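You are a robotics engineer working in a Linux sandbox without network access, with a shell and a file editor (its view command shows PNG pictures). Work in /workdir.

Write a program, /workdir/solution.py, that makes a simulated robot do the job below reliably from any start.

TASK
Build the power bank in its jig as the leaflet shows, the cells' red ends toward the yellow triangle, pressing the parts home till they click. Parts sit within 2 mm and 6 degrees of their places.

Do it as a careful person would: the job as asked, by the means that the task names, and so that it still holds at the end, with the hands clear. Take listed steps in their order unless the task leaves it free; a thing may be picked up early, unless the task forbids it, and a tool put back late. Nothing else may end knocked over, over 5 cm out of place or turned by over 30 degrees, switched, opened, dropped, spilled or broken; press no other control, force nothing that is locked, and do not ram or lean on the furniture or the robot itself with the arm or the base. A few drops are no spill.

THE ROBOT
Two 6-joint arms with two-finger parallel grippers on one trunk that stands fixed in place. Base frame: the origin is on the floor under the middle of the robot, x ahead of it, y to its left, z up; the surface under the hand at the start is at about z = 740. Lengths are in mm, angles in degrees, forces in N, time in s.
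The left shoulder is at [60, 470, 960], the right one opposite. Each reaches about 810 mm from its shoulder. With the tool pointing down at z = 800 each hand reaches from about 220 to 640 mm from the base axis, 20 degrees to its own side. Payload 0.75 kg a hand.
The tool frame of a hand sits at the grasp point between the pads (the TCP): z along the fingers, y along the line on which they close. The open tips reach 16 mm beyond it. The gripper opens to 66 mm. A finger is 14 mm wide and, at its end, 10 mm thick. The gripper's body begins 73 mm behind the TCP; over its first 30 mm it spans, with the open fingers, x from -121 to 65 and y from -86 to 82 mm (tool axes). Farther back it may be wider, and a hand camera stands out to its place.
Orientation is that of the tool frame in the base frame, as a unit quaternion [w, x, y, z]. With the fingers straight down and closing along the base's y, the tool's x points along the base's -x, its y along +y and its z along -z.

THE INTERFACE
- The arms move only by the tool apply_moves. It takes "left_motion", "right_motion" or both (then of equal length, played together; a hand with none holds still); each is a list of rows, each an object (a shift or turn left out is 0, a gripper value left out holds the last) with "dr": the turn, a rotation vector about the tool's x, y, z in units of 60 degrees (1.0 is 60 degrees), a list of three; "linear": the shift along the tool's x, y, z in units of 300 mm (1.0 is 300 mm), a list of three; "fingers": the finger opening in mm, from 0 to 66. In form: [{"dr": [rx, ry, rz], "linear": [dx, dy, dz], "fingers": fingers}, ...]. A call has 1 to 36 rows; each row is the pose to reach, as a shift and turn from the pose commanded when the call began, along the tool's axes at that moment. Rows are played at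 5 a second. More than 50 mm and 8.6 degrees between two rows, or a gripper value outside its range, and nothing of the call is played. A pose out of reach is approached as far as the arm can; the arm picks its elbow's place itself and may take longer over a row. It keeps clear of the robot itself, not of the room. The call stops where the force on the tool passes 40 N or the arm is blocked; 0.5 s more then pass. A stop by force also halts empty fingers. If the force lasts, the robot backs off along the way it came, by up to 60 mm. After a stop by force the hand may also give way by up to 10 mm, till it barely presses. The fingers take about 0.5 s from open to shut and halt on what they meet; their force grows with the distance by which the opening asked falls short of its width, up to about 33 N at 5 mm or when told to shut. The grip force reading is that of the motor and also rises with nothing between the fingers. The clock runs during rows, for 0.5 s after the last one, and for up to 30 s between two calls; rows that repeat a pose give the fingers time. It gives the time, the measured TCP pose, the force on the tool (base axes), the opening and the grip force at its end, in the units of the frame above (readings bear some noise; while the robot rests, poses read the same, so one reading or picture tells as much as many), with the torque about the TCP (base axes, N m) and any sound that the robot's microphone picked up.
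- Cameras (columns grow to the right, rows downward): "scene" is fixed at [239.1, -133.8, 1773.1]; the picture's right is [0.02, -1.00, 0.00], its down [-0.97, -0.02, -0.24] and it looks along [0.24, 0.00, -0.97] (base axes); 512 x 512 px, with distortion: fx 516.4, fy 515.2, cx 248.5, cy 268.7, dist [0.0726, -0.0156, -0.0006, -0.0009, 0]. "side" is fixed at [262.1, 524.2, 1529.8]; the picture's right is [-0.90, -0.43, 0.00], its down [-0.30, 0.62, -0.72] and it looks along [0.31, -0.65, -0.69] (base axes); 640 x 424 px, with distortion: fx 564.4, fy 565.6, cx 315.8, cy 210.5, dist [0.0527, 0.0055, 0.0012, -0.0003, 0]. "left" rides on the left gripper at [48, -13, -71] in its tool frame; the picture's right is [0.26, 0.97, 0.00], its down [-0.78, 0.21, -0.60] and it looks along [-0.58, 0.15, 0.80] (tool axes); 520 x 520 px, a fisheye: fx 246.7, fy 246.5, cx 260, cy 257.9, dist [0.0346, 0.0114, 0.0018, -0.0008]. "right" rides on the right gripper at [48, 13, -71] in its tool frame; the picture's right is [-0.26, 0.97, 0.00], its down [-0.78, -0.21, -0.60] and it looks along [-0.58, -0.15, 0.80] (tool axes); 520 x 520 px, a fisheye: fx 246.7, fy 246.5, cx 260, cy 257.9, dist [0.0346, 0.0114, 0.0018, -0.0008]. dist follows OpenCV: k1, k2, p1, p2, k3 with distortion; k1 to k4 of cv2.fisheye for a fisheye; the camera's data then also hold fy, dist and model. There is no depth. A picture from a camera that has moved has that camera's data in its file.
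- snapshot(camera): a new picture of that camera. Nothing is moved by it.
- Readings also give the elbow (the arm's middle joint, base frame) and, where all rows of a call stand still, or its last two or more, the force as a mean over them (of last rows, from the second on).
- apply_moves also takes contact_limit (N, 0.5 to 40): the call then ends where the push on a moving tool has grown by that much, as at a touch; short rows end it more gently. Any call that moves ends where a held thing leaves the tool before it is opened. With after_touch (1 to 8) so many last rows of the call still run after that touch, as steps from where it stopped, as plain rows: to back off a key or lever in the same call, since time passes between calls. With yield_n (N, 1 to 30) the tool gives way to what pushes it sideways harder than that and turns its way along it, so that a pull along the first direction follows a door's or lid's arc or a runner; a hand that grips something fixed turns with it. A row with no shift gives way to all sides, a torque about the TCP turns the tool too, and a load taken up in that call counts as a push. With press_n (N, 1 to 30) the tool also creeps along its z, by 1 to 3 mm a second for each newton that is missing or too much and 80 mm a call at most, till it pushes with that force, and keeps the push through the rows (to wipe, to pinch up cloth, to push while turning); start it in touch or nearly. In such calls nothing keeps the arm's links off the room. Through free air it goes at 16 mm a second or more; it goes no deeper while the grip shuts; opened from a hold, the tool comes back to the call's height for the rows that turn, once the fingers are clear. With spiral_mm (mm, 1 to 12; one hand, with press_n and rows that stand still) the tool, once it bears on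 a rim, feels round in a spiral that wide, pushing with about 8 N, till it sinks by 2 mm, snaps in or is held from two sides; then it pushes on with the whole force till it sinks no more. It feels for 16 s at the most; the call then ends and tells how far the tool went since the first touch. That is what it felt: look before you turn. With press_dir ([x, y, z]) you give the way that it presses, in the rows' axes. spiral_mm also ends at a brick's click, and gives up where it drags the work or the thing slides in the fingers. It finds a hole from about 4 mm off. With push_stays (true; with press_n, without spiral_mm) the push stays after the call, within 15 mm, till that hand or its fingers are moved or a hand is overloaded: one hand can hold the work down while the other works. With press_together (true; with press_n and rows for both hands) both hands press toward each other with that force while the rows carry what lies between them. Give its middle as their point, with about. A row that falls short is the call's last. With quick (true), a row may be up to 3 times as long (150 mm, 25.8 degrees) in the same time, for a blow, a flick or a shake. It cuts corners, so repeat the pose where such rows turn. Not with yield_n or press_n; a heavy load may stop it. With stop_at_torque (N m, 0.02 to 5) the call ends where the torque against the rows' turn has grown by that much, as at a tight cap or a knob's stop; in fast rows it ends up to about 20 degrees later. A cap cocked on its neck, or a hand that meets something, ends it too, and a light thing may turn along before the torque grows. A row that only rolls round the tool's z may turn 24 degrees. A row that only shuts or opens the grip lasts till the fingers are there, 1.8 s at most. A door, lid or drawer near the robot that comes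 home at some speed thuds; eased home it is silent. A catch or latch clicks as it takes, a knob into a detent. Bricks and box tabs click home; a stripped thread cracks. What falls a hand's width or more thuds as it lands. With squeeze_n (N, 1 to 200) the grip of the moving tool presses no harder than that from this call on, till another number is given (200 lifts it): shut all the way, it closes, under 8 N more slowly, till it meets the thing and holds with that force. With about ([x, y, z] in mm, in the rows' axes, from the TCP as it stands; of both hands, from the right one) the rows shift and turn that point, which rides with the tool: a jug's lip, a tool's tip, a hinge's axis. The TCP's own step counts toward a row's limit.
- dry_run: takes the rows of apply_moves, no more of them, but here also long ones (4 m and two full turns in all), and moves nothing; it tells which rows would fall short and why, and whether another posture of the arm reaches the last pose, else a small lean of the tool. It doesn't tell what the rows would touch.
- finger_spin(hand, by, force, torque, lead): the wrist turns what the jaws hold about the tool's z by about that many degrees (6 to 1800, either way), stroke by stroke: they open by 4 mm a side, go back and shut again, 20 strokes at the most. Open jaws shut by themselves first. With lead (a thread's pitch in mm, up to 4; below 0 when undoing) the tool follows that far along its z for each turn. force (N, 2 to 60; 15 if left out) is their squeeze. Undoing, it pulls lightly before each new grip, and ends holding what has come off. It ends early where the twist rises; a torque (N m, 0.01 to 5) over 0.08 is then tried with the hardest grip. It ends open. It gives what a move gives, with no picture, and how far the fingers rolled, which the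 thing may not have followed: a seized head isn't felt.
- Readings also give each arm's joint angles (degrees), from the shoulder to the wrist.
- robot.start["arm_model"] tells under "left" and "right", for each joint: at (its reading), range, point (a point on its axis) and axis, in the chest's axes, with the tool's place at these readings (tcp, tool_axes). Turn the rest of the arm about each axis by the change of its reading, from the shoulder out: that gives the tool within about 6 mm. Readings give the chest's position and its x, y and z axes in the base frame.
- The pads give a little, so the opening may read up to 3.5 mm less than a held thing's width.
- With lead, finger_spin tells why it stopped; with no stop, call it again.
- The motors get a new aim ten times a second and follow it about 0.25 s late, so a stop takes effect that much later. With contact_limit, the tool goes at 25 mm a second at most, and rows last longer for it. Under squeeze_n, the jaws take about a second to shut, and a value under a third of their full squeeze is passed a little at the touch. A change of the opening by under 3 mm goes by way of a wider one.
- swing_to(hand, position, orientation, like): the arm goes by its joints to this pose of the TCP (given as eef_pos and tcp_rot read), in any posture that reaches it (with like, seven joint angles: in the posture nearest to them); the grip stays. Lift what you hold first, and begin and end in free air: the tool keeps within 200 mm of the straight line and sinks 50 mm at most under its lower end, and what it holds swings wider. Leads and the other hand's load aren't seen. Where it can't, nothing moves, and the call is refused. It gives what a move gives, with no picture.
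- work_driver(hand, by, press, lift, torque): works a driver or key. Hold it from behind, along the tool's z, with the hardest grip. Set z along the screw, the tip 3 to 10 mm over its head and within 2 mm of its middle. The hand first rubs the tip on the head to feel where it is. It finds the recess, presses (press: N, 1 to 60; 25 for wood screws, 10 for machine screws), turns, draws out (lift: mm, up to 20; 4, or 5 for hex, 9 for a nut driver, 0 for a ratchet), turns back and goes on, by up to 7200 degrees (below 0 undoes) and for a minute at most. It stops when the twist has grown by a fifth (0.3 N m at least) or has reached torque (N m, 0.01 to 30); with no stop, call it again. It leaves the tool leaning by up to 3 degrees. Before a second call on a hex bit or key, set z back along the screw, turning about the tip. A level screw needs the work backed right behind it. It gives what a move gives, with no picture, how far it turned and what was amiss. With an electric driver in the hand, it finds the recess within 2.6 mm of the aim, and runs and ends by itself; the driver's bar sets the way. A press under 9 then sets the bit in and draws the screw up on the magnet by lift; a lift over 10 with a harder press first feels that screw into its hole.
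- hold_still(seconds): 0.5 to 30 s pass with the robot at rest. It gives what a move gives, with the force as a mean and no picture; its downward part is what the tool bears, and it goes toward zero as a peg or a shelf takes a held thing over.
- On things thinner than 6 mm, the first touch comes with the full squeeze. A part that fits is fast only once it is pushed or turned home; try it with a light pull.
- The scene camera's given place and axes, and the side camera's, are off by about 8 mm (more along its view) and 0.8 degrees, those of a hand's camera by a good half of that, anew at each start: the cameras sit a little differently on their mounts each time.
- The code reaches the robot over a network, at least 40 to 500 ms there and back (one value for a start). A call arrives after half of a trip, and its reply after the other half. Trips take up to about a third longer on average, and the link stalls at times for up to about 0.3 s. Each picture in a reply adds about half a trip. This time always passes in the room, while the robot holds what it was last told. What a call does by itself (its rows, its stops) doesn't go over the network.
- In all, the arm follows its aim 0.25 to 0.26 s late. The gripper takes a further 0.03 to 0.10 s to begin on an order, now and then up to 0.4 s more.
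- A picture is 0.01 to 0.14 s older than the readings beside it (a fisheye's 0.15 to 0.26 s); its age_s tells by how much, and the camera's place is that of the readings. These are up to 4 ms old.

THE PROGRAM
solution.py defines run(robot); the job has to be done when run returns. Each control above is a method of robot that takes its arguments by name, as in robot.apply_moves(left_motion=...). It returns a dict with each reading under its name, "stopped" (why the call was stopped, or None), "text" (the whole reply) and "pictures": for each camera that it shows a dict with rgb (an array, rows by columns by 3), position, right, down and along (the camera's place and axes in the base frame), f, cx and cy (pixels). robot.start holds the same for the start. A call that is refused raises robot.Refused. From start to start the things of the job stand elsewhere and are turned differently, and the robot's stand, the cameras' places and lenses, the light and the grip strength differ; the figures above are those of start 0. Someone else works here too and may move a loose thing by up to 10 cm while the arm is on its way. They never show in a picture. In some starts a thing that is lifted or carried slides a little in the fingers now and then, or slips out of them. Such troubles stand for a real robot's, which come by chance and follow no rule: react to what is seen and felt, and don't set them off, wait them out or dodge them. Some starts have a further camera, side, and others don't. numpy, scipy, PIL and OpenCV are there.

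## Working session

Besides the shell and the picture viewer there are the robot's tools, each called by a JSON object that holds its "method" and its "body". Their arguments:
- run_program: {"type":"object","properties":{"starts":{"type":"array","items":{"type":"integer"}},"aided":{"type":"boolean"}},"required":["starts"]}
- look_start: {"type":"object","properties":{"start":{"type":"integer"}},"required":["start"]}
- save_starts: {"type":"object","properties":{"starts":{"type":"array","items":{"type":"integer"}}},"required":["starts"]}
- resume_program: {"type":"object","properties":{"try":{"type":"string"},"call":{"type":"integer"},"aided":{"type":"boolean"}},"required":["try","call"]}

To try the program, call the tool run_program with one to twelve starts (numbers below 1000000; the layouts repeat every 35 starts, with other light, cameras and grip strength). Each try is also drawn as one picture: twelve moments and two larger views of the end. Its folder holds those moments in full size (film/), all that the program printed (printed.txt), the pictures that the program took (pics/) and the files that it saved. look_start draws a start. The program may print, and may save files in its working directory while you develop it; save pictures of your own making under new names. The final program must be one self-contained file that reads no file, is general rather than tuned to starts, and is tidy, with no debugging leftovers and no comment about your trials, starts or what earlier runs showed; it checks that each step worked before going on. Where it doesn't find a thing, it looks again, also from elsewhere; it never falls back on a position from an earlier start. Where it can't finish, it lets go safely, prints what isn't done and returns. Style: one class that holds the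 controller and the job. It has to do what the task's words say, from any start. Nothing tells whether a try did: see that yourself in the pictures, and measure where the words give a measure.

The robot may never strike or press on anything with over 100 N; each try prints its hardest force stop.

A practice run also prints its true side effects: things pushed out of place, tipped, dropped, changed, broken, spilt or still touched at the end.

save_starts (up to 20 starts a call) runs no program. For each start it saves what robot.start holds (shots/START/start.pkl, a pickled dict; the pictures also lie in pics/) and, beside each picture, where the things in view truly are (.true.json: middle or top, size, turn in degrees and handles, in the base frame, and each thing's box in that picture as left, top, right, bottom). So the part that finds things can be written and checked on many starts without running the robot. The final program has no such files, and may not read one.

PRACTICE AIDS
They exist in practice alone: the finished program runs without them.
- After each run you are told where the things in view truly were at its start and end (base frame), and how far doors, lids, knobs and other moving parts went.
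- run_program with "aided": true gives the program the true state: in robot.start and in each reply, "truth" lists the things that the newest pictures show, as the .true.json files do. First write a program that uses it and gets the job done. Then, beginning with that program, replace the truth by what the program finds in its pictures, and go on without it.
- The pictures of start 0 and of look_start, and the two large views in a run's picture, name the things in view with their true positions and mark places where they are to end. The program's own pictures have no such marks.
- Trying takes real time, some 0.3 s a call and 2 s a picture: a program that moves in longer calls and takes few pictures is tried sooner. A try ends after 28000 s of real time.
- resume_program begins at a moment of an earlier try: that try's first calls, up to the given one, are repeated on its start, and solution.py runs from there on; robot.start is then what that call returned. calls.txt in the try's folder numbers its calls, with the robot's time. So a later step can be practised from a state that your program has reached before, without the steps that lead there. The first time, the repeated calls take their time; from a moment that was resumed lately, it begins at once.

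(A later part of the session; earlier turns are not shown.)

{"method": "run_program", "body": {"starts": [11,17,18,19,26,6,7,8,9,10,12,13], "aided": true}}

```text
start 11: the program ran to its end; ended at 2661 s after 962 calls; force stops 0; side effects: none; picture: runs/038_start11/film.png
truly, at the start (base frame, mm): lower shell middle [332.0, 113.0, 758.0], turned 92.0 degrees; upper shell middle [328.0, 13.0, 759.0], turned -90.0 degrees; lithium cell middle [324.0, -118.0, 754.0], turned 34.0 degrees; lithium cell middle [245.0, -194.0, 749.0], turned -94.0 degrees; lithium cell middle [597.0, -86.0, 749.0], turned 163.0 degrees; lithium cell middle [444.0, -186.0, 749.0], turned 103.0 degrees; charge board middle [480.0, 93.0, 755.0], turned -90.0 degrees; charge indicator middle [480.0, 35.0, 758.0], turned -90.0 degrees; power button middle [561.0, -130.0, 747.0], turned 37.0 degrees; indicator window middle [480.0, -55.0, 755.0], turned -90.0 degrees; port panel middle [573.0, 170.0, 749.0], turned -29.0 degrees; torch panel middle [425.0, -74.0, 754.0], turned 93.0 degrees; power bank parts board middle [380.0, -15.0, 751.0], turned -90.0 degrees; replacement screen middle [305.0, -283.0, 754.0], turned -90.0 degrees; power bank jig middle [365.0, 200.0, 753.0], turned -90.0 degrees; pressure plate middle [465.0, -283.0, 757.0], turned -90.0 degrees
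truly, at the end (base frame, mm): lower shell middle [364.0, 201.0, 767.0], turned -90.0 degrees; upper shell middle [364.0, 201.0, 778.0], turned -90.0 degrees; lithium cell middle [410.0, 212.0, 771.0], turned -90.0 degrees; lithium cell middle [341.0, 212.0, 771.0], turned -89.0 degrees; lithium cell middle [410.0, 190.0, 772.0], turned -90.0 degrees; lithium cell middle [341.0, 190.0, 771.0], turned -90.0 degrees; charge board middle [295.0, 201.0, 770.0], turned -89.0 degrees; charge indicator middle [295.0, 208.0, 774.0], turned -90.0 degrees; power button middle [295.0, 189.0, 777.0], turned 93.0 degrees; indicator window middle [295.0, 208.0, 785.0], turned -87.0 degrees; port panel middle [279.0, 201.0, 771.0], turned -90.0 degrees; torch panel middle [449.0, 201.0, 771.0], turned -90.0 degrees; clamp bar middle [301.0, -692.0, 758.0], turned -90.0 degrees; bed pad middle [305.0, -467.0, 755.0], turned -90.0 degrees; clamp bar middle [301.0, -748.0, 758.0], turned -90.0 degrees; thumb nut middle [419.0, -692.0, 752.0], turned -90.0 degrees
Not built in: a part that has popped out of its catch, a part that has popped out of its catch, a part that has popped out of its catch.

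start 17: the program ran to its end; ended at 1789 s after 578 calls; force stops 0; side effects: none; picture: runs/038_start17/film.png
truly, at the start (base frame, mm): lower shell middle [378.0, -107.0, 760.0], turned -90.0 degrees; upper shell middle [378.0, -187.0, 759.0], turned -90.0 degrees; lithium cell middle [356.0, -254.0, 754.0], turned 169.0 degrees; lithium cell middle [320.0, -225.0, 754.0], turned -102.0 degrees; lithium cell middle [646.0, -396.0, 749.0], turned -128.0 degrees; lithium cell middle [422.0, -321.0, 754.0], turned -90.0 degrees; charge board middle [530.0, -107.0, 755.0], turned -90.0 degrees; charge indicator middle [530.0, -165.0, 758.0], turned -90.0 degrees; power button middle [529.0, -406.0, 747.0], turned -167.0 degrees; indicator window middle [530.0, -255.0, 755.0], turned -90.0 degrees; port panel middle [361.0, -411.0, 749.0], turned -165.0 degrees; torch panel middle [451.0, -369.0, 752.0], turned 107.0 degrees; power bank jig middle [415.0, 0.0, 753.0], turned -90.0 degrees; pressure plate middle [515.0, -483.0, 757.0], turned -90.0 degrees; replacement screen middle [355.0, -483.0, 754.0], turned -90.0 degrees; phone board middle [435.0, -575.0, 746.0], turned -90.0 degrees
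truly, at the end (base frame, mm): lower shell middle [414.0, 0.0, 767.0], turned -90.0 degrees; upper shell middle [414.0, 0.0, 777.0], turned -90.0 degrees; lithium cell middle [391.0, 11.0, 771.0], turned 89.0 degrees; lithium cell middle [460.0, -11.0, 772.0], turned -91.0 degrees; lithium cell middle [391.0, -12.0, 771.0], turned -90.0 degrees; lithium cell middle [460.0, 11.0, 771.0], turned -90.0 degrees; charge board middle [345.0, 0.0, 771.0], turned -90.0 degrees; charge indicator middle [345.0, 7.0, 775.0], turned -90.0 degrees; power button middle [345.0, -12.0, 777.0], turned -98.0 degrees; indicator window middle [345.0, 7.0, 784.0], turned -90.0 degrees; port panel middle [329.0, 0.0, 771.0], turned -90.0 degrees; torch panel middle [499.0, 0.0, 771.0], turned -90.0 degrees; purple phone middle [355.0, -575.0, 757.0], turned -90.0 degrees; bed pad middle [355.0, -667.0, 755.0], turned -90.0 degrees; replacement screen middle [355.0, -483.0, 754.0], turned -90.0 degrees; folded blue t-shirt middle [455.0, 596.0, 769.0], turned -89.0 degrees
The power bank is built.

start 18: the program ran to its end; ended at 2078 s after 699 calls; force stops 0; side effects: none; picture: runs/038_start18/film.png
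truly, at the start (base frame, mm): lower shell middle [378.0, -57.0, 760.0], turned -90.0 degrees; upper shell middle [378.0, -137.0, 759.0], turned -90.0 degrees; lithium cell middle [733.0, -205.0, 749.0], turned -19.0 degrees; lithium cell middle [348.0, -342.0, 749.0], turned 52.0 degrees; lithium cell middle [600.0, -288.0, 752.0], turned -86.0 degrees; lithium cell middle [297.0, -255.0, 754.0], turned -29.0 degrees; charge board middle [530.0, -57.0, 755.0], turned -90.0 degrees; charge indicator middle [530.0, -115.0, 758.0], turned -90.0 degrees; power button middle [725.0, -297.0, 747.0], turned -158.0 degrees; indicator window middle [530.0, -205.0, 755.0], turned -90.0 degrees; port panel middle [432.0, -322.0, 752.0], turned 99.0 degrees; torch panel middle [616.0, -353.0, 749.0], turned -164.0 degrees; power bank jig middle [415.0, 50.0, 753.0], turned -90.0 degrees; power bank parts board middle [430.0, -165.0, 751.0], turned -90.0 degrees; replacement screen middle [355.0, -433.0, 754.0], turned -90.0 degrees; pressure plate middle [515.0, -433.0, 757.0], turned -90.0 degrees
truly, at the end (base frame, mm): lower shell middle [414.0, 50.0, 767.0], turned -90.0 degrees; upper shell middle [378.0, -137.0, 759.0], turned -90.0 degrees; lithium cell middle [460.0, 39.0, 771.0], turned -90.0 degrees; lithium cell middle [460.0, 62.0, 771.0], turned -90.0 degrees; lithium cell middle [391.0, 39.0, 771.0], turned -90.0 degrees; lithium cell middle [391.0, 62.0, 771.0], turned -90.0 degrees; charge board middle [345.0, 50.0, 771.0], turned -90.0 degrees; charge indicator middle [345.0, 57.0, 775.0], turned -89.0 degrees; power button middle [345.0, 38.0, 777.0], turned -127.0 degrees; indicator window middle [530.0, -205.0, 755.0], turned -90.0 degrees; port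 panel middle [309.0, 55.0, 762.0], turned -57.0 degrees; torch panel middle [499.0, 51.0, 771.0], turned -90.0 degrees; bed pad middle [355.0, -617.0, 755.0], turned -90.0 degrees; purple phone middle [355.0, -525.0, 757.0], turned -90.0 degrees; folded blue t-shirt middle [455.0, 646.0, 769.0], turned -89.0 degrees; folded blue t-shirt middle [461.0, 638.0, 749.0], turned -91.0 degrees
Stopped: the port panel is not built in: the port panel lies where the hands cannot take it.
Not built in: port panel, upper shell, window.

start 19: the program ran to its end; ended at 179 s after 65 calls; force stops 1, the hardest at 40 N; side effects: none; picture: runs/038_start19/film.png
truly, at the start (base frame, mm): lower shell middle [328.0, -7.0, 760.0], turned -90.0 degrees; upper shell middle [328.0, -87.0, 759.0], turned -90.0 degrees; lithium cell middle [719.0, -242.0, 749.0], turned -142.0 degrees; lithium cell middle [329.0, -298.0, 749.0], turned 72.0 degrees; lithium cell middle [344.0, -221.0, 754.0], turned 3.0 degrees; lithium cell middle [629.0, -189.0, 749.0], turned 179.0 degrees; charge board middle [480.0, -7.0, 755.0], turned -90.0 degrees; charge indicator middle [480.0, -65.0, 758.0], turned -90.0 degrees; power button middle [599.0, 67.0, 747.0], turned -59.0 degrees; indicator window middle [480.0, -155.0, 755.0], turned -90.0 degrees; port panel middle [435.0, -189.0, 754.0], turned -169.0 degrees; torch panel middle [401.0, -282.0, 749.0], turned 33.0 degrees; power bank jig middle [365.0, 100.0, 753.0], turned -90.0 degrees; power bank parts board middle [380.0, -115.0, 751.0], turned -90.0 degrees; replacement screen middle [305.0, -383.0, 754.0], turned -90.0 degrees; pressure plate middle [465.0, -383.0, 757.0], turned -90.0 degrees
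truly, at the end (base frame, mm): lower shell middle [328.0, -7.0, 760.0], turned -90.0 degrees; upper shell middle [328.0, -87.0, 759.0], turned -90.0 degrees; lithium cell middle [719.0, -242.0, 749.0], turned -142.0 degrees; lithium cell middle [329.0, -298.0, 749.0], turned 72.0 degrees; lithium cell middle [344.0, -221.0, 754.0], turned 3.0 degrees; lithium cell middle [629.0, -189.0, 749.0], turned 179.0 degrees; charge board middle [480.0, -7.0, 755.0], turned -90.0 degrees; charge indicator middle [480.0, -65.0, 758.0], turned -90.0 degrees; power button middle [599.0, 67.0, 747.0], turned -59.0 degrees; indicator window middle [480.0, -155.0, 755.0], turned -90.0 degrees; port panel middle [435.0, -189.0, 754.0], turned -169.0 degrees; torch panel middle [401.0, -282.0, 749.0], turned 33.0 degrees; power bank jig middle [365.0, 100.0, 753.0], turned -90.0 degrees; folded blue t-shirt middle [405.0, 696.0, 769.0], turned -89.0 degrees; folded blue t-shirt middle [411.0, 688.0, 749.0], turned -91.0 degrees; power bank parts board middle [380.0, -115.0, 751.0], turned -90.0 degrees
Stopped: the right arm was stopped: stopped in row 3 (right hand): the force on the tool passed its limit at 40 N (the readings are from after the stop) (hand on the robot's body); the commanded pose is now the measured one.
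Not built in: lower shell, cell, cell, cell, cell, charge board, indicator, button, torch panel, port panel, upper shell, window.

start 26: the program ran to its end; ended at 3203 s after 948 calls; force stops 0; side effects: pb ports is still touched; picture: runs/038_start26/film.png
truly, at the start (base frame, mm): lower shell middle [328.0, 93.0, 760.0], turned -90.0 degrees; upper shell middle [328.0, 13.0, 759.0], turned -90.0 degrees; lithium cell middle [605.0, 52.0, 749.0], turned 177.0 degrees; lithium cell middle [346.0, -104.0, 754.0], turned 123.0 degrees; lithium cell middle [670.0, -78.0, 749.0], turned 112.0 degrees; lithium cell middle [606.0, -200.0, 749.0], turned 61.0 degrees; charge board middle [480.0, 93.0, 755.0], turned -90.0 degrees; charge indicator middle [480.0, 35.0, 758.0], turned -90.0 degrees; power button middle [424.0, -37.0, 752.0], turned -19.0 degrees; indicator window middle [480.0, -55.0, 755.0], turned -90.0 degrees; port panel middle [537.0, 2.0, 753.0], turned 13.0 degrees; torch panel middle [516.0, -60.0, 754.0], turned -93.0 degrees; power bank jig middle [365.0, 200.0, 753.0], turned -90.0 degrees; power bank parts board middle [380.0, -15.0, 751.0], turned -90.0 degrees; replacement screen middle [305.0, -283.0, 754.0], turned -90.0 degrees; pressure plate middle [465.0, -283.0, 757.0], turned -90.0 degrees
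truly, at the end (base frame, mm): lower shell middle [365.0, 200.0, 767.0], turned -90.0 degrees; upper shell middle [332.0, 11.0, 759.0], turned -92.0 degrees; lithium cell middle [411.0, 189.0, 772.0], turned -89.0 degrees; lithium cell middle [342.0, 211.0, 771.0], turned -87.0 degrees; lithium cell middle [342.0, 189.0, 772.0], turned -89.0 degrees; lithium cell middle [411.0, 211.0, 771.0], turned -90.0 degrees; charge board middle [296.0, 200.0, 771.0], turned -90.0 degrees; charge indicator middle [296.0, 207.0, 775.0], turned -90.0 degrees; power button middle [296.0, 188.0, 777.0], turned 98.0 degrees; indicator window middle [480.0, -55.0, 755.0], turned -90.0 degrees; port panel middle [280.0, 201.0, 791.0], turned -90.0 degrees; torch panel middle [450.0, 200.0, 771.0], turned -91.0 degrees; power bank jig middle [365.0, 200.0, 753.0], turned -90.0 degrees; clamp bar middle [301.0, -692.0, 758.0], turned -90.0 degrees; bed pad middle [305.0, -467.0, 755.0], turned -90.0 degrees; clamp bar middle [301.0, -748.0, 758.0], turned -90.0 degrees
CRASH ^^^^^^^^^^^^^^^
  File "/workdir/v/built.py", line 1090, in play
    reply = self.note(self.robot.apply_moves(**{arm.name + "_motion": rows}, **options))
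                      ~~~~~~~~~~~~~~~~~~~~~~^^^^^^^^^^^^^^^^^^^^^^^^^^^^^^^^^^^^^^^^^^^
  File "/workdir/lib/trace.py", line 15, in g
    if s.clock>s.cap:raise TimeoutError('cap')
                     ^^^^^^^^^^^^^^^^^^^^^^^^^
TimeoutError: cap

start 6: the program ran to its end; ended at 2482 s after 939 calls; force stops 0; side effects: none; picture: runs/038_start6/film.png
truly, at the start (base frame, mm): lower shell middle [328.0, 93.0, 760.0], turned -90.0 degrees; upper shell middle [328.0, 13.0, 759.0], turned -90.0 degrees; lithium cell middle [303.0, -107.0, 754.0], turned 50.0 degrees; lithium cell middle [325.0, -170.0, 752.0], turned -136.0 degrees; lithium cell middle [474.0, -200.0, 749.0], turned 121.0 degrees; lithium cell middle [629.0, -112.0, 749.0], turned -103.0 degrees; charge board middle [480.0, 93.0, 755.0], turned -90.0 degrees; charge indicator middle [480.0, 35.0, 758.0], turned -90.0 degrees; power button middle [441.0, -78.0, 752.0], turned 34.0 degrees; indicator window middle [480.0, -55.0, 755.0], turned -90.0 degrees; port panel middle [572.0, -38.0, 749.0], turned -38.0 degrees; torch panel middle [546.0, -205.0, 749.0], turned 15.0 degrees; power bank jig middle [365.0, 200.0, 753.0], turned -90.0 degrees; power bank parts board middle [380.0, -15.0, 751.0], turned -90.0 degrees; replacement screen middle [305.0, -283.0, 754.0], turned -90.0 degrees; pressure plate middle [465.0, -283.0, 757.0], turned -90.0 degrees
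truly, at the end (base frame, mm): lower shell middle [364.0, 200.0, 767.0], turned -90.0 degrees; upper shell middle [364.0, 201.0, 778.0], turned -90.0 degrees; lithium cell middle [341.0, 212.0, 771.0], turned -89.0 degrees; lithium cell middle [341.0, 189.0, 771.0], turned -89.0 degrees; lithium cell middle [410.0, 211.0, 771.0], turned -89.0 degrees; lithium cell middle [410.0, 189.0, 772.0], turned -89.0 degrees; charge board middle [295.0, 201.0, 770.0], turned -90.0 degrees; charge indicator middle [295.0, 208.0, 774.0], turned 90.0 degrees; power button middle [295.0, 189.0, 777.0], turned 114.0 degrees; indicator window middle [295.0, 208.0, 785.0], turned 90.0 degrees; port panel middle [279.0, 200.0, 771.0], turned -91.0 degrees; torch panel middle [449.0, 200.0, 771.0], turned -90.0 degrees; clamp bar middle [301.0, -692.0, 758.0], turned -90.0 degrees; bed pad middle [305.0, -467.0, 755.0], turned -90.0 degrees; clamp bar middle [301.0, -748.0, 758.0], turned -90.0 degrees; thumb nut middle [419.0, -692.0, 752.0], turned -90.0 degrees
Not built in: a part that has popped out of its catch, a part that has popped out of its catch.

start 7: the program ran to its end; ended at 2402 s after 939 calls; force stops 0; side effects: none; picture: runs/038_start7/film.png
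truly, at the start (base frame, mm): lower shell middle [328.0, -7.0, 760.0], turned -90.0 degrees; upper shell middle [328.0, -87.0, 759.0], turned -90.0 degrees; lithium cell middle [267.0, -294.0, 749.0], turned -55.0 degrees; lithium cell middle [610.0, -208.0, 749.0], turned -74.0 degrees; lithium cell middle [409.0, -289.0, 749.0], turned -168.0 degrees; lithium cell middle [523.0, -35.0, 754.0], turned 3.0 degrees; charge board middle [480.0, -7.0, 755.0], turned -90.0 degrees; charge indicator middle [480.0, -65.0, 758.0], turned -90.0 degrees; power button middle [369.0, -303.0, 747.0], turned 116.0 degrees; indicator window middle [480.0, -155.0, 755.0], turned -90.0 degrees; port panel middle [317.0, -171.0, 754.0], turned 163.0 degrees; torch panel middle [571.0, 13.0, 749.0], turned 153.0 degrees; power bank jig middle [365.0, 100.0, 753.0], turned -90.0 degrees; replacement screen middle [305.0, -383.0, 754.0], turned -90.0 degrees; power bank parts board middle [380.0, -115.0, 751.0], turned -90.0 degrees; pressure plate middle [465.0, -383.0, 757.0], turned -90.0 degrees
truly, at the end (base frame, mm): lower shell middle [365.0, 100.0, 767.0], turned -90.0 degrees; upper shell middle [365.0, 100.0, 778.0], turned -90.0 degrees; lithium cell middle [411.0, 111.0, 771.0], turned -89.0 degrees; lithium cell middle [342.0, 89.0, 771.0], turned -90.0 degrees; lithium cell middle [342.0, 111.0, 771.0], turned -91.0 degrees; lithium cell middle [411.0, 89.0, 771.0], turned -90.0 degrees; charge board middle [296.0, 100.0, 770.0], turned -90.0 degrees; charge indicator middle [296.0, 107.0, 774.0], turned -90.0 degrees; power button middle [296.0, 88.0, 777.0], turned 54.0 degrees; indicator window middle [296.0, 108.0, 785.0], turned -90.0 degrees; port panel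 middle [280.0, 100.0, 771.0], turned -90.0 degrees; torch panel middle [450.0, 100.0, 771.0], turned -91.0 degrees; bed pad middle [305.0, -567.0, 755.0], turned -90.0 degrees; end stop middle [430.0, -569.0, 760.0], turned -90.0 degrees; purple phone middle [305.0, -475.0, 757.0], turned -90.0 degrees; phone board middle [385.0, -475.0, 746.0], turned -90.0 degrees
Not built in: a part that has popped out of its catch, a part that has popped out of its catch.

start 8: the program ran to its end; ended at 2825 s after 1007 calls; force stops 0; side effects: none; picture: runs/038_start8/film.png
truly, at the start (base frame, mm): lower shell middle [328.0, 93.0, 760.0], turned -90.0 degrees; upper shell middle [328.0, 13.0, 759.0], turned -90.0 degrees; lithium cell middle [602.0, -175.0, 749.0], turned -15.0 degrees; lithium cell middle [412.0, -220.0, 749.0], turned 116.0 degrees; lithium cell middle [307.0, -152.0, 754.0], turned -83.0 degrees; lithium cell middle [479.0, -179.0, 752.0], turned -23.0 degrees; charge board middle [480.0, 93.0, 755.0], turned -90.0 degrees; charge indicator middle [480.0, 35.0, 758.0], turned -90.0 degrees; power button middle [518.0, 51.0, 752.0], turned -104.0 degrees; indicator window middle [480.0, -55.0, 755.0], turned -90.0 degrees; port panel middle [560.0, -187.0, 749.0], turned 110.0 degrees; torch panel middle [251.0, -47.0, 754.0], turned 24.0 degrees; power bank jig middle [365.0, 200.0, 753.0], turned -90.0 degrees; power bank parts board middle [380.0, -15.0, 751.0], turned -90.0 degrees; replacement screen middle [305.0, -283.0, 754.0], turned -90.0 degrees; pressure plate middle [465.0, -283.0, 757.0], turned -90.0 degrees
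truly, at the end (base frame, mm): lower shell middle [365.0, 200.0, 767.0], turned -90.0 degrees; upper shell middle [365.0, 200.0, 777.0], turned -90.0 degrees; lithium cell middle [410.0, 189.0, 772.0], turned -90.0 degrees; lithium cell middle [342.0, 211.0, 771.0], turned -90.0 degrees; lithium cell middle [410.0, 211.0, 771.0], turned -90.0 degrees; lithium cell middle [342.0, 189.0, 771.0], turned -89.0 degrees; charge board middle [295.0, 200.0, 771.0], turned -90.0 degrees; charge indicator middle [296.0, 207.0, 775.0], turned -90.0 degrees; power button middle [295.0, 188.0, 777.0], turned -19.0 degrees; indicator window middle [296.0, 207.0, 784.0], turned -90.0 degrees; port panel middle [280.0, 200.0, 771.0], turned -90.0 degrees; torch panel middle [450.0, 200.0, 771.0], turned -90.0 degrees; clamp bar middle [301.0, -692.0, 758.0], turned -90.0 degrees; bed pad middle [305.0, -467.0, 755.0], turned -90.0 degrees; clamp bar middle [301.0, -748.0, 758.0], turned -90.0 degrees; thumb nut middle [419.0, -692.0, 752.0], turned -90.0 degrees
/workdir/plantest.py:4: RuntimeWarning: invalid value encountered in arccos
  a,b=p;lean=lambda h:np.arccos(-(h.pose@h.grip.pose)[2,2])/DEG
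The power bank is built.

start 9: the program ran to its end; ended at 2188 s after 779 calls; force stops 0; side effects: none; picture: runs/038_start9/film.png
truly, at the start (base frame, mm): lower shell middle [328.0, 93.0, 760.0], turned -90.0 degrees; upper shell middle [328.0, 13.0, 759.0], turned -90.0 degrees; lithium cell middle [297.0, -234.0, 749.0], turned -90.0 degrees; lithium cell middle [439.0, -186.0, 749.0], turned -96.0 degrees; lithium cell middle [602.0, 28.0, 749.0], turned -129.0 degrees; lithium cell middle [653.0, -119.0, 749.0], turned -47.0 degrees; charge board middle [480.0, 93.0, 755.0], turned -90.0 degrees; charge indicator middle [480.0, 35.0, 758.0], turned -90.0 degrees; power button middle [541.0, -74.0, 747.0], turned 60.0 degrees; indicator window middle [480.0, -55.0, 755.0], turned -90.0 degrees; port panel middle [597.0, -106.0, 749.0], turned 70.0 degrees; torch panel middle [624.0, -231.0, 749.0], turned -175.0 degrees; power bank jig middle [365.0, 200.0, 753.0], turned -90.0 degrees; power bank parts board middle [380.0, -15.0, 751.0], turned -90.0 degrees; replacement screen middle [305.0, -283.0, 754.0], turned -90.0 degrees; pressure plate middle [465.0, -283.0, 757.0], turned -90.0 degrees
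truly, at the end (base frame, mm): lower shell middle [365.0, 200.0, 767.0], turned -90.0 degrees; upper shell middle [365.0, 200.0, 777.0], turned -90.0 degrees; lithium cell middle [410.0, 211.0, 771.0], turned 90.0 degrees; lithium cell middle [342.0, 211.0, 771.0], turned -90.0 degrees; lithium cell middle [410.0, 189.0, 772.0], turned -89.0 degrees; lithium cell middle [341.0, 189.0, 772.0], turned -90.0 degrees; charge board middle [295.0, 200.0, 771.0], turned -90.0 degrees; power button middle [295.0, 188.0, 777.0], turned -45.0 degrees; indicator window middle [295.0, 207.0, 784.0], turned -92.0 degrees; port panel middle [280.0, 200.0, 771.0], turned -90.0 degrees; torch panel middle [450.0, 200.0, 771.0], turned -90.0 degrees; clamp bar middle [301.0, -692.0, 758.0], turned -90.0 degrees; bed pad middle [305.0, -467.0, 755.0], turned -90.0 degrees; clamp bar middle [301.0, -748.0, 758.0], turned -90.0 degrees; thumb nut middle [419.0, -692.0, 752.0], turned -90.0 degrees; end stop middle [430.0, -469.0, 760.0], turned -90.0 degrees
The power bank is built.

start 10: the program ran to its end; ended at 2131 s after 749 calls; force stops 0; side effects: none; picture: runs/038_start10/film.png
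truly, at the start (base frame, mm): lower shell middle [328.0, -7.0, 760.0], turned -90.0 degrees; upper shell middle [328.0, -87.0, 759.0], turned -90.0 degrees; lithium cell middle [560.0, -104.0, 752.0], turned -86.0 degrees; lithium cell middle [274.0, -221.0, 754.0], turned -90.0 degrees; lithium cell middle [538.0, -159.0, 753.0], turned 123.0 degrees; lithium cell middle [578.0, 52.0, 749.0], turned -127.0 degrees; charge board middle [480.0, -7.0, 755.0], turned -90.0 degrees; charge indicator middle [480.0, -65.0, 758.0], turned -90.0 degrees; power button middle [233.0, -147.0, 752.0], turned -15.0 degrees; indicator window middle [480.0, -155.0, 755.0], turned -90.0 degrees; port panel middle [552.0, -267.0, 749.0], turned 92.0 degrees; torch panel middle [441.0, -285.0, 749.0], turned -150.0 degrees; power bank jig middle [365.0, 100.0, 753.0], turned -90.0 degrees; replacement screen middle [305.0, -383.0, 754.0], turned -90.0 degrees; power bank parts board middle [380.0, -115.0, 751.0], turned -90.0 degrees; pressure plate middle [465.0, -383.0, 757.0], turned -90.0 degrees
truly, at the end (base frame, mm): lower shell middle [365.0, 100.0, 767.0], turned -90.0 degrees; upper shell middle [365.0, 100.0, 777.0], turned -90.0 degrees; lithium cell middle [342.0, 89.0, 771.0], turned -89.0 degrees; lithium cell middle [342.0, 111.0, 771.0], turned -90.0 degrees; lithium cell middle [410.0, 111.0, 771.0], turned -89.0 degrees; lithium cell middle [410.0, 89.0, 771.0], turned -91.0 degrees; charge board middle [295.0, 100.0, 771.0], turned -90.0 degrees; charge indicator middle [295.0, 107.0, 775.0], turned -90.0 degrees; power button middle [295.0, 88.0, 777.0], turned -123.0 degrees; indicator window middle [295.0, 107.0, 784.0], turned -90.0 degrees; port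 panel middle [280.0, 100.0, 771.0], turned -90.0 degrees; torch panel middle [450.0, 100.0, 771.0], turned -90.0 degrees; bed pad middle [305.0, -567.0, 755.0], turned -90.0 degrees; end stop middle [430.0, -569.0, 760.0], turned -90.0 degrees; folded blue t-shirt middle [405.0, 696.0, 769.0], turned -89.0 degrees; purple phone middle [305.0, -475.0, 757.0], turned -90.0 degrees
The power bank is built.

start 12: the program ran to its end; ended at 2290 s after 793 calls; force stops 0; side effects: none; picture: runs/038_start12/film.png
truly, at the start (base frame, mm): lower shell middle [328.0, 93.0, 760.0], turned -90.0 degrees; upper shell middle [328.0, 13.0, 759.0], turned -90.0 degrees; lithium cell middle [274.0, -61.0, 754.0], turned -90.0 degrees; lithium cell middle [263.0, -164.0, 753.0], turned 135.0 degrees; lithium cell middle [598.0, -56.0, 749.0], turned 150.0 degrees; lithium cell middle [600.0, -178.0, 749.0], turned 63.0 degrees; charge board middle [480.0, 93.0, 755.0], turned -90.0 degrees; charge indicator middle [480.0, 35.0, 758.0], turned -90.0 degrees; power button middle [427.0, -215.0, 747.0], turned 104.0 degrees; indicator window middle [480.0, -55.0, 755.0], turned -90.0 degrees; port panel middle [474.0, -161.0, 753.0], turned -101.0 degrees; torch panel middle [295.0, -100.0, 754.0], turned -34.0 degrees; power bank jig middle [365.0, 200.0, 753.0], turned -90.0 degrees; power bank parts board middle [380.0, -15.0, 751.0], turned -90.0 degrees; replacement screen middle [305.0, -283.0, 754.0], turned -90.0 degrees; pressure plate middle [465.0, -283.0, 757.0], turned -90.0 degrees
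truly, at the end (base frame, mm): lower shell middle [365.0, 200.0, 767.0], turned -90.0 degrees; upper shell middle [365.0, 200.0, 777.0], turned -90.0 degrees; lithium cell middle [410.0, 211.0, 771.0], turned -89.0 degrees; lithium cell middle [342.0, 211.0, 771.0], turned -90.0 degrees; lithium cell middle [410.0, 189.0, 771.0], turned -89.0 degrees; lithium cell middle [342.0, 189.0, 771.0], turned -89.0 degrees; charge board middle [296.0, 200.0, 771.0], turned -90.0 degrees; charge indicator middle [296.0, 207.0, 775.0], turned -91.0 degrees; power button middle [296.0, 188.0, 777.0], turned -165.0 degrees; indicator window middle [296.0, 208.0, 784.0], turned -90.0 degrees; port panel middle [280.0, 200.0, 771.0], turned -91.0 degrees; torch panel middle [450.0, 200.0, 771.0], turned -91.0 degrees; clamp bar middle [301.0, -692.0, 758.0], turned -90.0 degrees; bed pad middle [305.0, -467.0, 755.0], turned -90.0 degrees; clamp bar middle [301.0, -748.0, 758.0], turned -90.0 degrees; thumb nut middle [419.0, -692.0, 752.0], turned -90.0 degrees
The power bank is built.

start 13: the program ran to its end; ended at 1788 s after 631 calls; force stops 0; side effects: none; picture: runs/038_start13/film.png
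truly, at the start (base frame, mm): lower shell middle [328.0, -57.0, 760.0], turned -90.0 degrees; upper shell middle [328.0, -137.0, 759.0], turned -90.0 degrees; lithium cell middle [340.0, -343.0, 749.0], turned 61.0 degrees; lithium cell middle [598.0, -137.0, 749.0], turned -137.0 degrees; lithium cell middle [417.0, -212.0, 754.0], turned 142.0 degrees; lithium cell middle [501.0, -341.0, 749.0], turned -100.0 degrees; charge board middle [480.0, -57.0, 755.0], turned -90.0 degrees; charge indicator middle [480.0, -115.0, 758.0], turned -90.0 degrees; power button middle [551.0, 25.0, 747.0], turned 156.0 degrees; indicator window middle [480.0, -205.0, 755.0], turned -90.0 degrees; port panel middle [519.0, -100.0, 754.0], turned 93.0 degrees; torch panel middle [695.0, -322.0, 749.0], turned -74.0 degrees; power bank jig middle [365.0, 50.0, 753.0], turned -90.0 degrees; pressure plate middle [465.0, -433.0, 757.0], turned -90.0 degrees; power bank parts board middle [380.0, -165.0, 751.0], turned -90.0 degrees; replacement screen middle [305.0, -433.0, 754.0], turned -90.0 degrees
truly, at the end (base frame, mm): lower shell middle [364.0, 50.0, 767.0], turned -90.0 degrees; upper shell middle [364.0, 50.0, 777.0], turned -90.0 degrees; lithium cell middle [410.0, 39.0, 771.0], turned -89.0 degrees; lithium cell middle [341.0, 39.0, 771.0], turned 90.0 degrees; lithium cell middle [410.0, 61.0, 771.0], turned -90.0 degrees; lithium cell middle [341.0, 61.0, 771.0], turned -90.0 degrees; charge board middle [295.0, 50.0, 771.0], turned -90.0 degrees; charge indicator middle [295.0, 57.0, 775.0], turned -90.0 degrees; power button middle [295.0, 38.0, 778.0], turned 98.0 degrees; indicator window middle [295.0, 57.0, 784.0], turned -90.0 degrees; port panel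 middle [279.0, 50.0, 771.0], turned -90.0 degrees; torch panel middle [449.0, 50.0, 771.0], turned -90.0 degrees; bed pad middle [305.0, -617.0, 755.0], turned -90.0 degrees; purple phone middle [305.0, -525.0, 757.0], turned -90.0 degrees; folded blue t-shirt middle [405.0, 646.0, 769.0], turned -89.0 degrees; folded blue t-shirt middle [411.0, 638.0, 749.0], turned -91.0 degrees
Not built in: a part that has popped out of its catch.
```

```bash
cd /workdir; for s in 11 17 18 26 6 7 8 9 10 12 13; do echo "== $s"; grep -nE "pop|MEND|INJECT" runs/038_start$s/log.txt | cut -c1-110 | head -14; done
```

```text
== 11
329:      [682]  pop, pop
342: 709  2007 MEND 2
349: 717  2038 MENDED given_up 0
386:      [779]  pop, pop
401: 806  2285 MEND 2
410:      [817]  pop, pop
414:      [821]  pop
464: 878  2452 MENDED given_up 3
== 17
== 18
== 26
== 6
182: 392  1092 INJECT flip
345:      [692]  pop
358: 716  1965 MEND 1
393:      [763]  pop
424: 798  2150 MENDED given_up 2
437: 817  2187 INJECT flip
== 7
233: 484  1291 INJECT pop
237:      [491]  pop
240: 492  1309 MEND 1
283: 568  1486 MENDED given_up 1
362:      [704]  pop
367: 714  1888 MEND 1
386: 740  1960 MENDED given_up 1
396:      [756]  pop
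402: 770  2024 MEND 1
445:      [824]  pop
463: 846  2192 MENDED given_up 2
== 8
== 9
== 10
== 12
== 13
170:      [352]  snap, pop
174: 355  1039 MEND 1
197: 404  1168 MENDED given_up 1
```

```bash
cd /workdir && ./lg 038 11 640 880 | grep -v "refit\|locate"
```

```text
 640 1820 ground 0.30 calls 4
 643 1832 settle 3 [0.41 0.25 0.73]
 646 1836 held 0.67 55 gap 5.3 [-0.27 -0.05 -0. -0.02 -0.19 0.16] (572.9 172.3 768.6 h61.3) TRUE(573 172 769 h61 t1) #127
 648 1842 held 0.56 53 gap 5.3 [-0.13 0. 0.02 -0.02 -0.01 0.05] (282.0 197.6 794.8 h0.0) TRUE(282 199 795 h0 t1) #128
 650 1846 held 0.46 53 gap 5.3 [-0.13 0. -0. -0.06 0.33 0.07] (280.4 199.7 789.2 h0.0) TRUE(280 201 789 h0 t1) #129
 654 1862 wiggle [1.06 -0.58 2.8] -> [-1.77 -0.15 -3.6] [-0.4 -0.1 4.3]
 655 1864 release (278.8 200.5 776.0 h0.0) seat (280.1 199.8 771.6 h0.2) gap 5.2 [1.1 -4.5 -7.5]
 661 1889 settle 1 [-0.33 0.33 -0.06]
 [662] snap
 663 1894 pressed port panel 1.1 clicked TRUE(279 201 771 h0)
 663 1894 DONE port panel TRUE(279 201 771 h0) clicks 9
 663 1894 STEP 10 upper shell cpu 285 mem 227
 663 1894 plan upper shell left w47.8 g0.0 take 0.0 lean 0 gap 63.8 leave 0.0 lean 0 rise 0.0 SEAT 0.2s
 672 1922 settle 4 [-0.03 -0.07 -0.53]
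 675 1926 held 0.95 413 gap 47.3 [-0.28 0.19 -0.07 -0.05 -0.09 0.03] (328.8 14.2 778.2 h0.2) TRUE(328 15 778 h0 t1) #134
 677 1930 held 0.90 407 gap 47.3 [-0. 0.01 -0.03 -0.04 0. 0.04] (365.2 200.1 802.2 h0.5) TRUE(365 201 802 h0) #135
 679 1933 held 0.87 404 gap 47.3 [-0. -0.03 -0.03 -0.05 0.04 -0.01] (364.1 202.1 791.8 h0.5) TRUE(364 203 792 h0) #136
 [682] pop, pop
 683 1946 RECOVER the upper shell does not go in
 685 1948 put_aside
 685 1948 release (361.8 201.0 804.4 h0.2) seat (364.3 200.5 776.2 h0.2) gap 47.3 [1.3 -0.9 -1.1]
 693 1965 plan upper shell left w47.8 g0.0 take 0.2 lean 2 gap 63.8 leave 0.1 lean 0 rise 0.0 SEAT 0.4s
 698 1984 settle 1 [-0.18 0.56 -0.39]
 701 1988 held 0.82 287 gap 47.2 [0.32 0.11 -0.4 0.12 -0.29 -0.05] (361.8 200.5 807.3 h0.9) TRUE(362 201 808 h1 t2) #140
 701 1988 put_aside
 701 1988 release (361.8 200.5 807.3 h0.9) seat (364.8 199.9 776.1 h0.3) gap 47.2 [-1.5 0.3 -9.3]
 709 2007 MEND 2
 [711] snap
 711 2022 settle 1 [1.04 -1.43 3.66]
 713 2027 pressed port panel 9.0 clicked TRUE(280 200 771 h0)
 [715] snap
 715 2033 settle 1 [2.57 -1.22 5.28]
 717 2038 pressed torch panel 10.0 clicked TRUE(450 200 771 h0)
 717 2038 MENDED given_up 0
 717 2038 plan upper shell left w47.8 g3.3 take 1.3 lean 4 gap 63.8 leave 1.3 lean 0 rise 0.0 SEAT 0.3s
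 722 2050 settle 1 [-0.35 -0.44 0.72]
 725 2054 held 0.87 412 gap 47.2 [-0.7 0.15 0.03 0.65 0.2 -0.35] (362.9 204.1 805.2 h0.8 up0.97) TRUE(363 205 806 h0 t15) #144
 727 2058 held 0.92 415 gap 47.2 [-0.04 0. -0.4 0.59 0. 0.05] (366.6 200.1 803.6 h0.3) TRUE(366 201 804 h0 t2) #145
 729 2061 held 0.91 443 gap 47.2 [0.03 -0.03 -0.1 0.57 0.09 0.01] (365.1 200.7 793.1 h0.5) TRUE(365 201 793 h0 t1) #146
 732 2072 release (366.8 198.6 782.9 h0.2) seat (365.2 199.6 776.0 h0.2) gap 47.1 [2.1 -2.2 16.7]
 739 2089 settle 1 [-0.19 0.49 -0.1]
 742 2099 wiggle [-0.34 -0.25 1.] -> [0.48 -0.1 0.58] [-4. 2.3 11.1]
 743 2101 push left 1.6666666666666667 [0.34 0.11 9.22] [-2.6 2.2 7.]
 744 2103 push left 3.3333333333333335 [0.44 0.21 9.12] [0.6 -0.7 8.9]
 745 2105 push left 5.0 [0.34 0.31 9.02] [4.2 -4.6 10.3]
 746 2107 push left 6.666666666666667 [0.24 0.41 9.02] [-0.5 1.5 12.2]
 747 2109 push left 8.333333333333334 [0.14 0.51 8.92] [2.8 -3.3 14.6]
 748 2111 push left 10.0 [0.05 0.51 8.82] [2.8 -3.7 16.4]
 749 2113 pressed upper shell 8.8 TRUE(366 200 782 h0 t3)
 756 2142 settle 1 [-0.76 0.34 -0.61]
 759 2152 wiggle [-0.31 -0.76 1.] -> [2.03 -0.67 0.44] [1.7 -3.4 12.5]
 760 2154 push left 1.6666666666666667 [1.88 -0.69 8.87] [2.5 -1.2 8.9]
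 761 2156 push left 3.3333333333333335 [1.29 -0.39 8.84] [0.8 -0.5 8.6]
 762 2158 push left 5.0 [1.19 -0.3 8.84] [3. -2.6 10.7]
 763 2160 push left 6.666666666666667 [1.04 -0.07 8.78] [3.7 -2.2 11.8]
 764 2162 push left 8.333333333333334 [0.99 -0.05 8.64] [5.4 -6.2 16.9]
 765 2164 push left 10.0 [0.89 0.16 8.63] [3. -1.5 17.1]
 766 2166 pressed upper shell 8.6 TRUE(367 201 782 h0 t3)
 773 2196 settle 1 [-0.58 0.54 0.06]
 776 2207 wiggle [0.5 -0.19 1.] -> [-0.53 0.69 -3.92] [-3. 3.8 3.]
 777 2208 push left 3.3333333333333335 [-0.66 0.55 3.7] [-1.3 0.2 10.]
 778 2210 push left 6.666666666666667 [-0.43 0.82 3.51] [1.6 -1.4 12.2]
 [779] pop, pop
 779 2212 push left 10.0 [-0.51 1.14 3.01] [4.8 -6.4 15.]
 780 2214 push left 13.333333333333334 [-0.73 0.81 2.88] [5.2 -6.2 21.3]
 781 2216 push left 16.666666666666668 [-0.76 0.8 2.77] [6.9 -6.9 22.4]
 782 2218 push left 20.0 [-0.84 0.86 2.68] [7.5 -8.7 24.7]
 783 2221 pressed upper shell 2.7 TRUE(368 202 779 h0 t3)
 788 2234 plan upper shell left w47.8 g0.0 take 3.8 lean 3 gap 63.8 leave 3.5 lean 0 rise 0.0 SEAT 0.5s
 795 2263 settle 2 [-0.7 0.23 -0.02]
 798 2267 held 0.85 285 gap 47.4 [0.28 0.11 -0.11 0.09 -0.17 0.2] (368.5 201.7 802.2 h0.7) TRUE(368 203 802 h1 t3) #153
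 798 2267 put_aside
 798 2267 release (368.5 201.7 802.2 h0.7) seat (365.5 199.5 776.1 h0.3) gap 47.4 [-2.8 1.7 -9.6]
 806 2285 MEND 2
 808 2300 settle 1 [-0.76 0.29 0.42]
 810 2305 push left 3.3333333333333335 [0.14 -0.59 4.02] [4.7 -6.4 9.3]
 811 2306 push left 6.666666666666667 [-0.28 -0.1 3.89] [0.2 0.8 12.9]
 812 2308 push left 10.0 [-0.35 -0.07 3.68] [4.8 -5. 18.3]
 813 2310 push left 13.333333333333334 [-0.61 -0.14 3.46] [0.8 -1. 20.4]
 [814] snap
 814 2312 push left 16.666666666666668 [-1.57 -0.1 3.05] [1.3 -3.9 22.1]
 815 2315 pressed port panel 3.1 clicked TRUE(280 201 771 h0)
 [817] pop, pop
 818 2325 settle 2 [0.35 -0.07 0.47]
 [820] snap
 820 2329 push left 3.3333333333333335 [0.74 -0.44 3.59] [-0.9 0.4 6.7]
 [821] pop
 821 2331 pressed torch panel 3.6 clicked TRUE(449 201 771 h0 t1)
 821 2331 lift button
 821 2331 RECOVER the button cannot be taken in its seat
 825 2343 settle 1 [-0.06 -0.05 -0.9]
 827 2347 push left 2.1666666666666665 [-0.45 0.01 1.94] [0.5 -2.9 6.9]
 828 2349 push left 4.333333333333333 [-0.65 0.02 1.84] [2.3 -4.4 9.2]
 829 2351 push left 6.5 [-0.47 -0.73 1.58] [3.8 -3.7 12.5]
 830 2353 push left 8.666666666666666 [-0.41 -0.55 1.24] [2.4 -3.2 15.2]
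 831 2355 push left 10.833333333333332 [-0.58 -0.55 1.14] [4.9 -7.5 17.6]
 832 2357 push left 13.0 [-0.74 -0.56 1.05] [7.2 -9. 18.5]
 833 2359 pressed button 1.1 TRUE(295 189 777 h-178)
 833 2359 lift indicator
 833 2359 RECOVER the indicator cannot be taken in its seat
 835 2362 lift port panel
 835 2362 RECOVER the port panel cannot be taken in its seat
 837 2365 lift torch panel
 837 2365 RECOVER the torch panel cannot be taken in its seat
 841 2374 settle 1 [0.19 -0.43 0.13]
 843 2378 push left 3.3333333333333335 [0.13 0.01 4.59] [1. 2.1 7.3]
 844 2380 push left 6.666666666666667 [-0.17 0.11 4.29] [4.8 -5.1 10.8]
 845 2382 push left 10.0 [-0.36 0.21 4.09] [2.6 -3.3 13.3]
 846 2384 push left 13.333333333333334 [-0.15 0.07 3.11] [5.1 -7.6 19.3]
 847 2386 push left 16.666666666666668 [-0.47 -0.42 2.94] [1.6 -4.3 21.1]
 848 2388 push left 20.0 [-0.67 -0.67 2.92] [3.2 -4.3 21.8]
 849 2390 pressed port panel 2.9 TRUE(279 201 773 h-1 t4)
 852 2400 settle 2 [0.9 0.22 0.68]
 854 2405 push left 3.3333333333333335 [1.11 0.21 2.73] [1.3 0.4 7.1]
 855 2407 push left 6.666666666666667 [0.51 0.43 2.17] [11.4 -7.4 13.3]
 856 2409 push left 10.0 [0.44 0.39 2.09] [10.9 -8.4 17.3]
 857 2411 push left 13.333333333333334 [0.42 0.52 1.98] [12.7 -8.9 17.5]
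 858 2413 push left 16.666666666666668 [0.39 0.51 1.88] [11.4 -8.9 21.2]
 859 2415 push left 20.0 [0.32 0.62 1.73] [11.8 -8.5 23.7]
 860 2417 pressed torch panel 1.7 TRUE(449 201 771 h0)
 860 2417 lift button
 860 2417 RECOVER the button cannot be taken in its seat
 864 2427 settle 1 [-0.15 0.6 -0.38]
 866 2431 push left 2.1666666666666665 [-0.1 0.44 1.63] [0.2 1. 7.2]
 867 2433 push left 4.333333333333333 [-0.09 0.49 1.52] [-0.4 0.9 8.8]
 868 2435 push left 6.5 [-0.04 0.44 1.32] [4.1 -6.5 12.]
 869 2437 push left 8.666666666666666 [-0.19 0.59 1.32] [2.3 -2.9 12.2]
 870 2439 push left 10.833333333333332 [-0.28 0.69 1.22] [-1.3 1.8 14.4]
 871 2441 push left 13.0 [-0.24 0.64 1.02] [5.4 -6. 17.3]
 872 2443 pressed button 1.0 TRUE(294 189 777 h-178)
 872 2443 lift indicator
 872 2443 RECOVER the indicator cannot be taken in its seat
 874 2446 lift port panel
 874 2446 RECOVER the port panel cannot be taken in its seat
 876 2449 lift torch panel
 876 2449 RECOVER the torch panel cannot be taken in its seat
 878 2452 MENDED given_up 3
 878 2452 plan upper shell left w47.8 g0.0 take 4.7 lean 9 gap 63.8 leave 6.2 lean 8 rise 0.0 SEAT 0.2s
```

```bash
cd /workdir && ./lg 038 13 325 410 | grep -v "refit\|locate"; echo; ./lg 038 7 470 570 | grep -v "refit\|locate"
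```

```text
 330 983 settle 1 [0.64 -0.04 -0.86]
 [332] snap
 332 987 push right 3.3333333333333335 [0.21 -0.32 0.55] [-2.1 -5.4 8.2]
 333 990 pressed charge board 0.5 clicked TRUE(295 50 771 h0)
 333 990 DONE charge board TRUE(295 50 771 h0) clicks 5
 333 990 STEP 6 indicator cpu 169 mem 227
 333 990 plan indicator right w20 g0.0 take 0.0 lean 0 gap 36 leave 0.0 lean 0 rise 0.0 SEAT 0.2s
 341 1006 ground -1.51 calls 4
 343 1014 settle 2 [-0.66 -0.43 -0.31]
 346 1018 held 0.75 262 gap 19.4 [0.18 -0.05 -0.64 -0.01 0.54 -0.05] (476.6 -122.0 774.7 h-0.7) TRUE(478 -117 776 h0 t1) #63
 348 1023 held 0.78 263 gap 19.4 [0.14 0.05 -0.3 -0.04 0.06 0.13] (295.8 54.6 795.8 h-1.0) TRUE(296 58 795 h0 t1) #64
 350 1025 held 0.79 263 gap 19.4 [0.08 0.03 -0.2 -0.04 -0.18 0.04] (295.3 54.1 783.5 h-1.0) TRUE(295 57 783 h0) #65
 [352] snap, pop
 352 1034 settle 2 [-0.09 -0.41 -0.59]
 352 1034 release (295.2 53.8 779.1 h-1.2) seat (295.0 54.1 774.9 h-1.0) gap 19.4 [-10.6 -27.2 1.5]
 355 1039 DONE indicator TRUE(295 57 776 h0) clicks 5
 355 1039 MEND 1
 355 1039 lift indicator
 363 1069 settle 3 [-0.4 -0.3 0.11]
 374 1097 settle 1 [-0.56 0.05 -0.19]
 376 1101 push left 2.6666666666666665 [-0.28 0.57 -0.01] [-0.5 1. 6.4]
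 377 1103 push left 5.333333333333333 [-0.28 0.77 -0.23] [-1.8 1.4 9.9]
 378 1105 push left 8.0 [-0.28 0.54 -0.45] [0.3 -0.1 13.9]
 379 1107 push left 10.666666666666666 [-0.1 0.31 -0.56] [6.2 -8.8 18.5]
 380 1109 push left 13.333333333333332 [-0.2 0.51 -0.56] [6. -8.8 20.3]
 381 1111 push left 16.0 [0.05 0.58 -0.75] [7.8 -12.1 22.7]
 382 1113 pressed indicator -0.8 TRUE(295 57 774 h-1)
 382 1113 lift indicator
 387 1128 settle 2 [-0.4 0.24 0.02]
 396 1152 settle 1 [-0.48 -0.12 -0.13]
 398 1156 push left 2.6666666666666665 [0.09 -0.28 1.04] [0.7 -1.8 5.8]
 399 1158 push left 5.333333333333333 [-0.14 0.12 -0.07] [3.9 -9.2 10.6]
 400 1160 push left 8.0 [0.08 -0.11 -0.25] [3.8 -7.9 16.2]
 401 1162 push left 10.666666666666666 [0.06 -0.22 -0.25] [5.3 -9.9 18.5]
 402 1164 push left 13.333333333333332 [0.09 -0.15 -0.22] [0.1 0.2 18.9]
 403 1166 push left 16.0 [0.18 -0.29 -0.4] [6. -10. 23.7]
 404 1168 pressed indicator -0.4 TRUE(295 58 774 h-1)
 404 1168 MENDED given_up 1
 404 1168 STEP 7 button cpu 180 mem 227
 404 1168 plan button left w9 g0.0 take 7.1 lean 32 gap 25 leave 7.1 lean 32 rise 0.0 (array([268., -12., 748.]), 0, 'up1.0') 4.2s

 478 1279 settle 3 [0.53 -0.4 -0.06]
 480 1283 push left 2.1666666666666665 [0.35 -0.14 1.75] [-1.7 2. 5.5]
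 481 1285 push left 4.333333333333333 [-0.21 1.52 1.16] [-4.1 8.6 8.3]
 482 1287 push left 6.5 [-0.04 1.4 0.76] [-1.4 2.4 10.8]
 [483] snap
 483 1288 push left 8.666666666666666 [0.61 -0.64 -0.05] [0.6 -3.3 14.5]
 484 1291 pressed button -0.1 clicked TRUE(295 88 777 h144)
 484 1291 DONE button TRUE(295 88 777 h144) clicks 7
 484 1291 INJECT pop
 487 1299 settle 2 [0.35 -0.42 0.22]
 489 1303 push left 3.75 [-0.06 -0.13 0.73] [-2.2 4.6 8.4]
 490 1305 push left 7.5 [-0.21 -0.04 0.53] [1.5 -4.4 12.5]
 [491] pop
 491 1307 push left 11.25 [-0.22 0.02 -0.17] [1.9 -3.6 15.9]
 492 1309 pressed button -0.2 TRUE(295 88 777 h143)
 492 1309 MEND 1
 492 1309 lift button
 500 1336 settle 5 [0.4 -0.19 0.34]
 511 1363 settle 2 [-0.32 0.69 -0.05]
 513 1367 push left 2.6666666666666665 [-0.2 -0.2 0.45] [2.4 -4.8 7.4]
 514 1369 push left 5.333333333333333 [-0.44 0.24 -0.44] [-2.6 3.9 7.9]
 515 1370 push left 8.0 [-0.45 0.34 -0.64] [-2.4 2.3 14.6]
 516 1372 push left 10.666666666666666 [0.08 -0.35 -0.85] [3.2 -7.5 19.3]
 517 1374 push left 13.333333333333332 [-0.06 -0.13 -0.85] [0. -0.9 17.2]
 518 1376 push left 16.0 [-0.07 -0.18 -0.95] [5.2 -9.6 23.8]
 519 1378 pressed indicator -1.0 TRUE(295 107 774 h0)
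 523 1390 settle 3 [-0.69 -0.2 0.99]
 525 1394 push left 2.1666666666666665 [-1.06 0.34 -0.4] [1.9 -3. 4.7]
 526 1396 push left 4.333333333333333 [-0.67 0.19 -1.4] [0.2 -1.6 8.2]
 527 1398 push left 6.5 [-0.62 -0.63 -2.02] [2.8 -7.1 13.7]
 528 1400 push left 8.666666666666666 [-0.37 -0.63 -2.32] [6. -11.3 17.1]
 529 1401 push left 10.833333333333332 [-0.47 -0.43 -2.22] [2.3 -4.1 16.6]
 530 1403 push left 13.0 [-0.32 -0.48 -2.22] [5.2 -8.6 14.3]
 531 1406 pressed button -2.2 TRUE(296 87 777 h144)
 531 1406 lift indicator
 531 1406 RECOVER the indicator cannot be taken in its seat
 533 1408 lift button
 536 1418 settle 1 [-0.28 0.24 0.36]
 547 1443 settle 2 [-0.32 0.14 -0.21]
 549 1447 push left 2.6666666666666665 [-0.3 -0.33 0.5] [0.9 -2.8 6.3]
 550 1449 push left 5.333333333333333 [-0.45 0.41 -0.49] [-2. 4.4 7.8]
 551 1451 push left 8.0 [-0.23 0.28 -0.89] [3.3 -4.9 13.5]
 552 1453 push left 10.666666666666666 [-0.02 0.06 -0.99] [2. -4. 18.7]
 553 1454 push left 13.333333333333332 [-0.01 -0.34 -1.] [0.3 -1.9 19.6]
 554 1456 push left 16.0 [0.16 -0.61 -1.11] [6.7 -12.4 23.3]
 555 1458 pressed indicator -1.1 TRUE(296 106 774 h0)
 558 1468 settle 2 [-0.4 0.09 -1.16]
 560 1472 push left 2.1666666666666665 [-0.48 -0.15 -1.13] [2.2 -3.2 7.7]
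 561 1473 push left 4.333333333333333 [-0.44 0.18 -1.42] [0.4 -0.1 9.7]
 562 1475 push left 6.5 [-0.12 -0.25 -1.64] [4. -6.3 13.2]
 563 1477 push left 8.666666666666666 [-0.35 0.28 -1.62] [-2.9 5.5 13.6]
 564 1479 push left 10.833333333333332 [-0.43 0.53 -1.89] [2.9 -3.4 15.7]
 565 1481 push left 13.0 [-0.44 0.31 -2.04] [1.8 -2.5 20.2]
 566 1483 pressed button -2.0 TRUE(296 89 777 h144)
 566 1483 lift indicator
 566 1483 RECOVER the indicator cannot be taken in its seat
 568 1486 MENDED given_up 1
 568 1486 STEP 8 torch panel cpu 222 mem 218
 568 1486 plan torch panel left w6 g0.0 take 7.1 lean 32 gap 22 leave 7.1 lean 32 rise 0.0 (array([420., 14., 754.]), -120, 'up1.0') 0.9s
```

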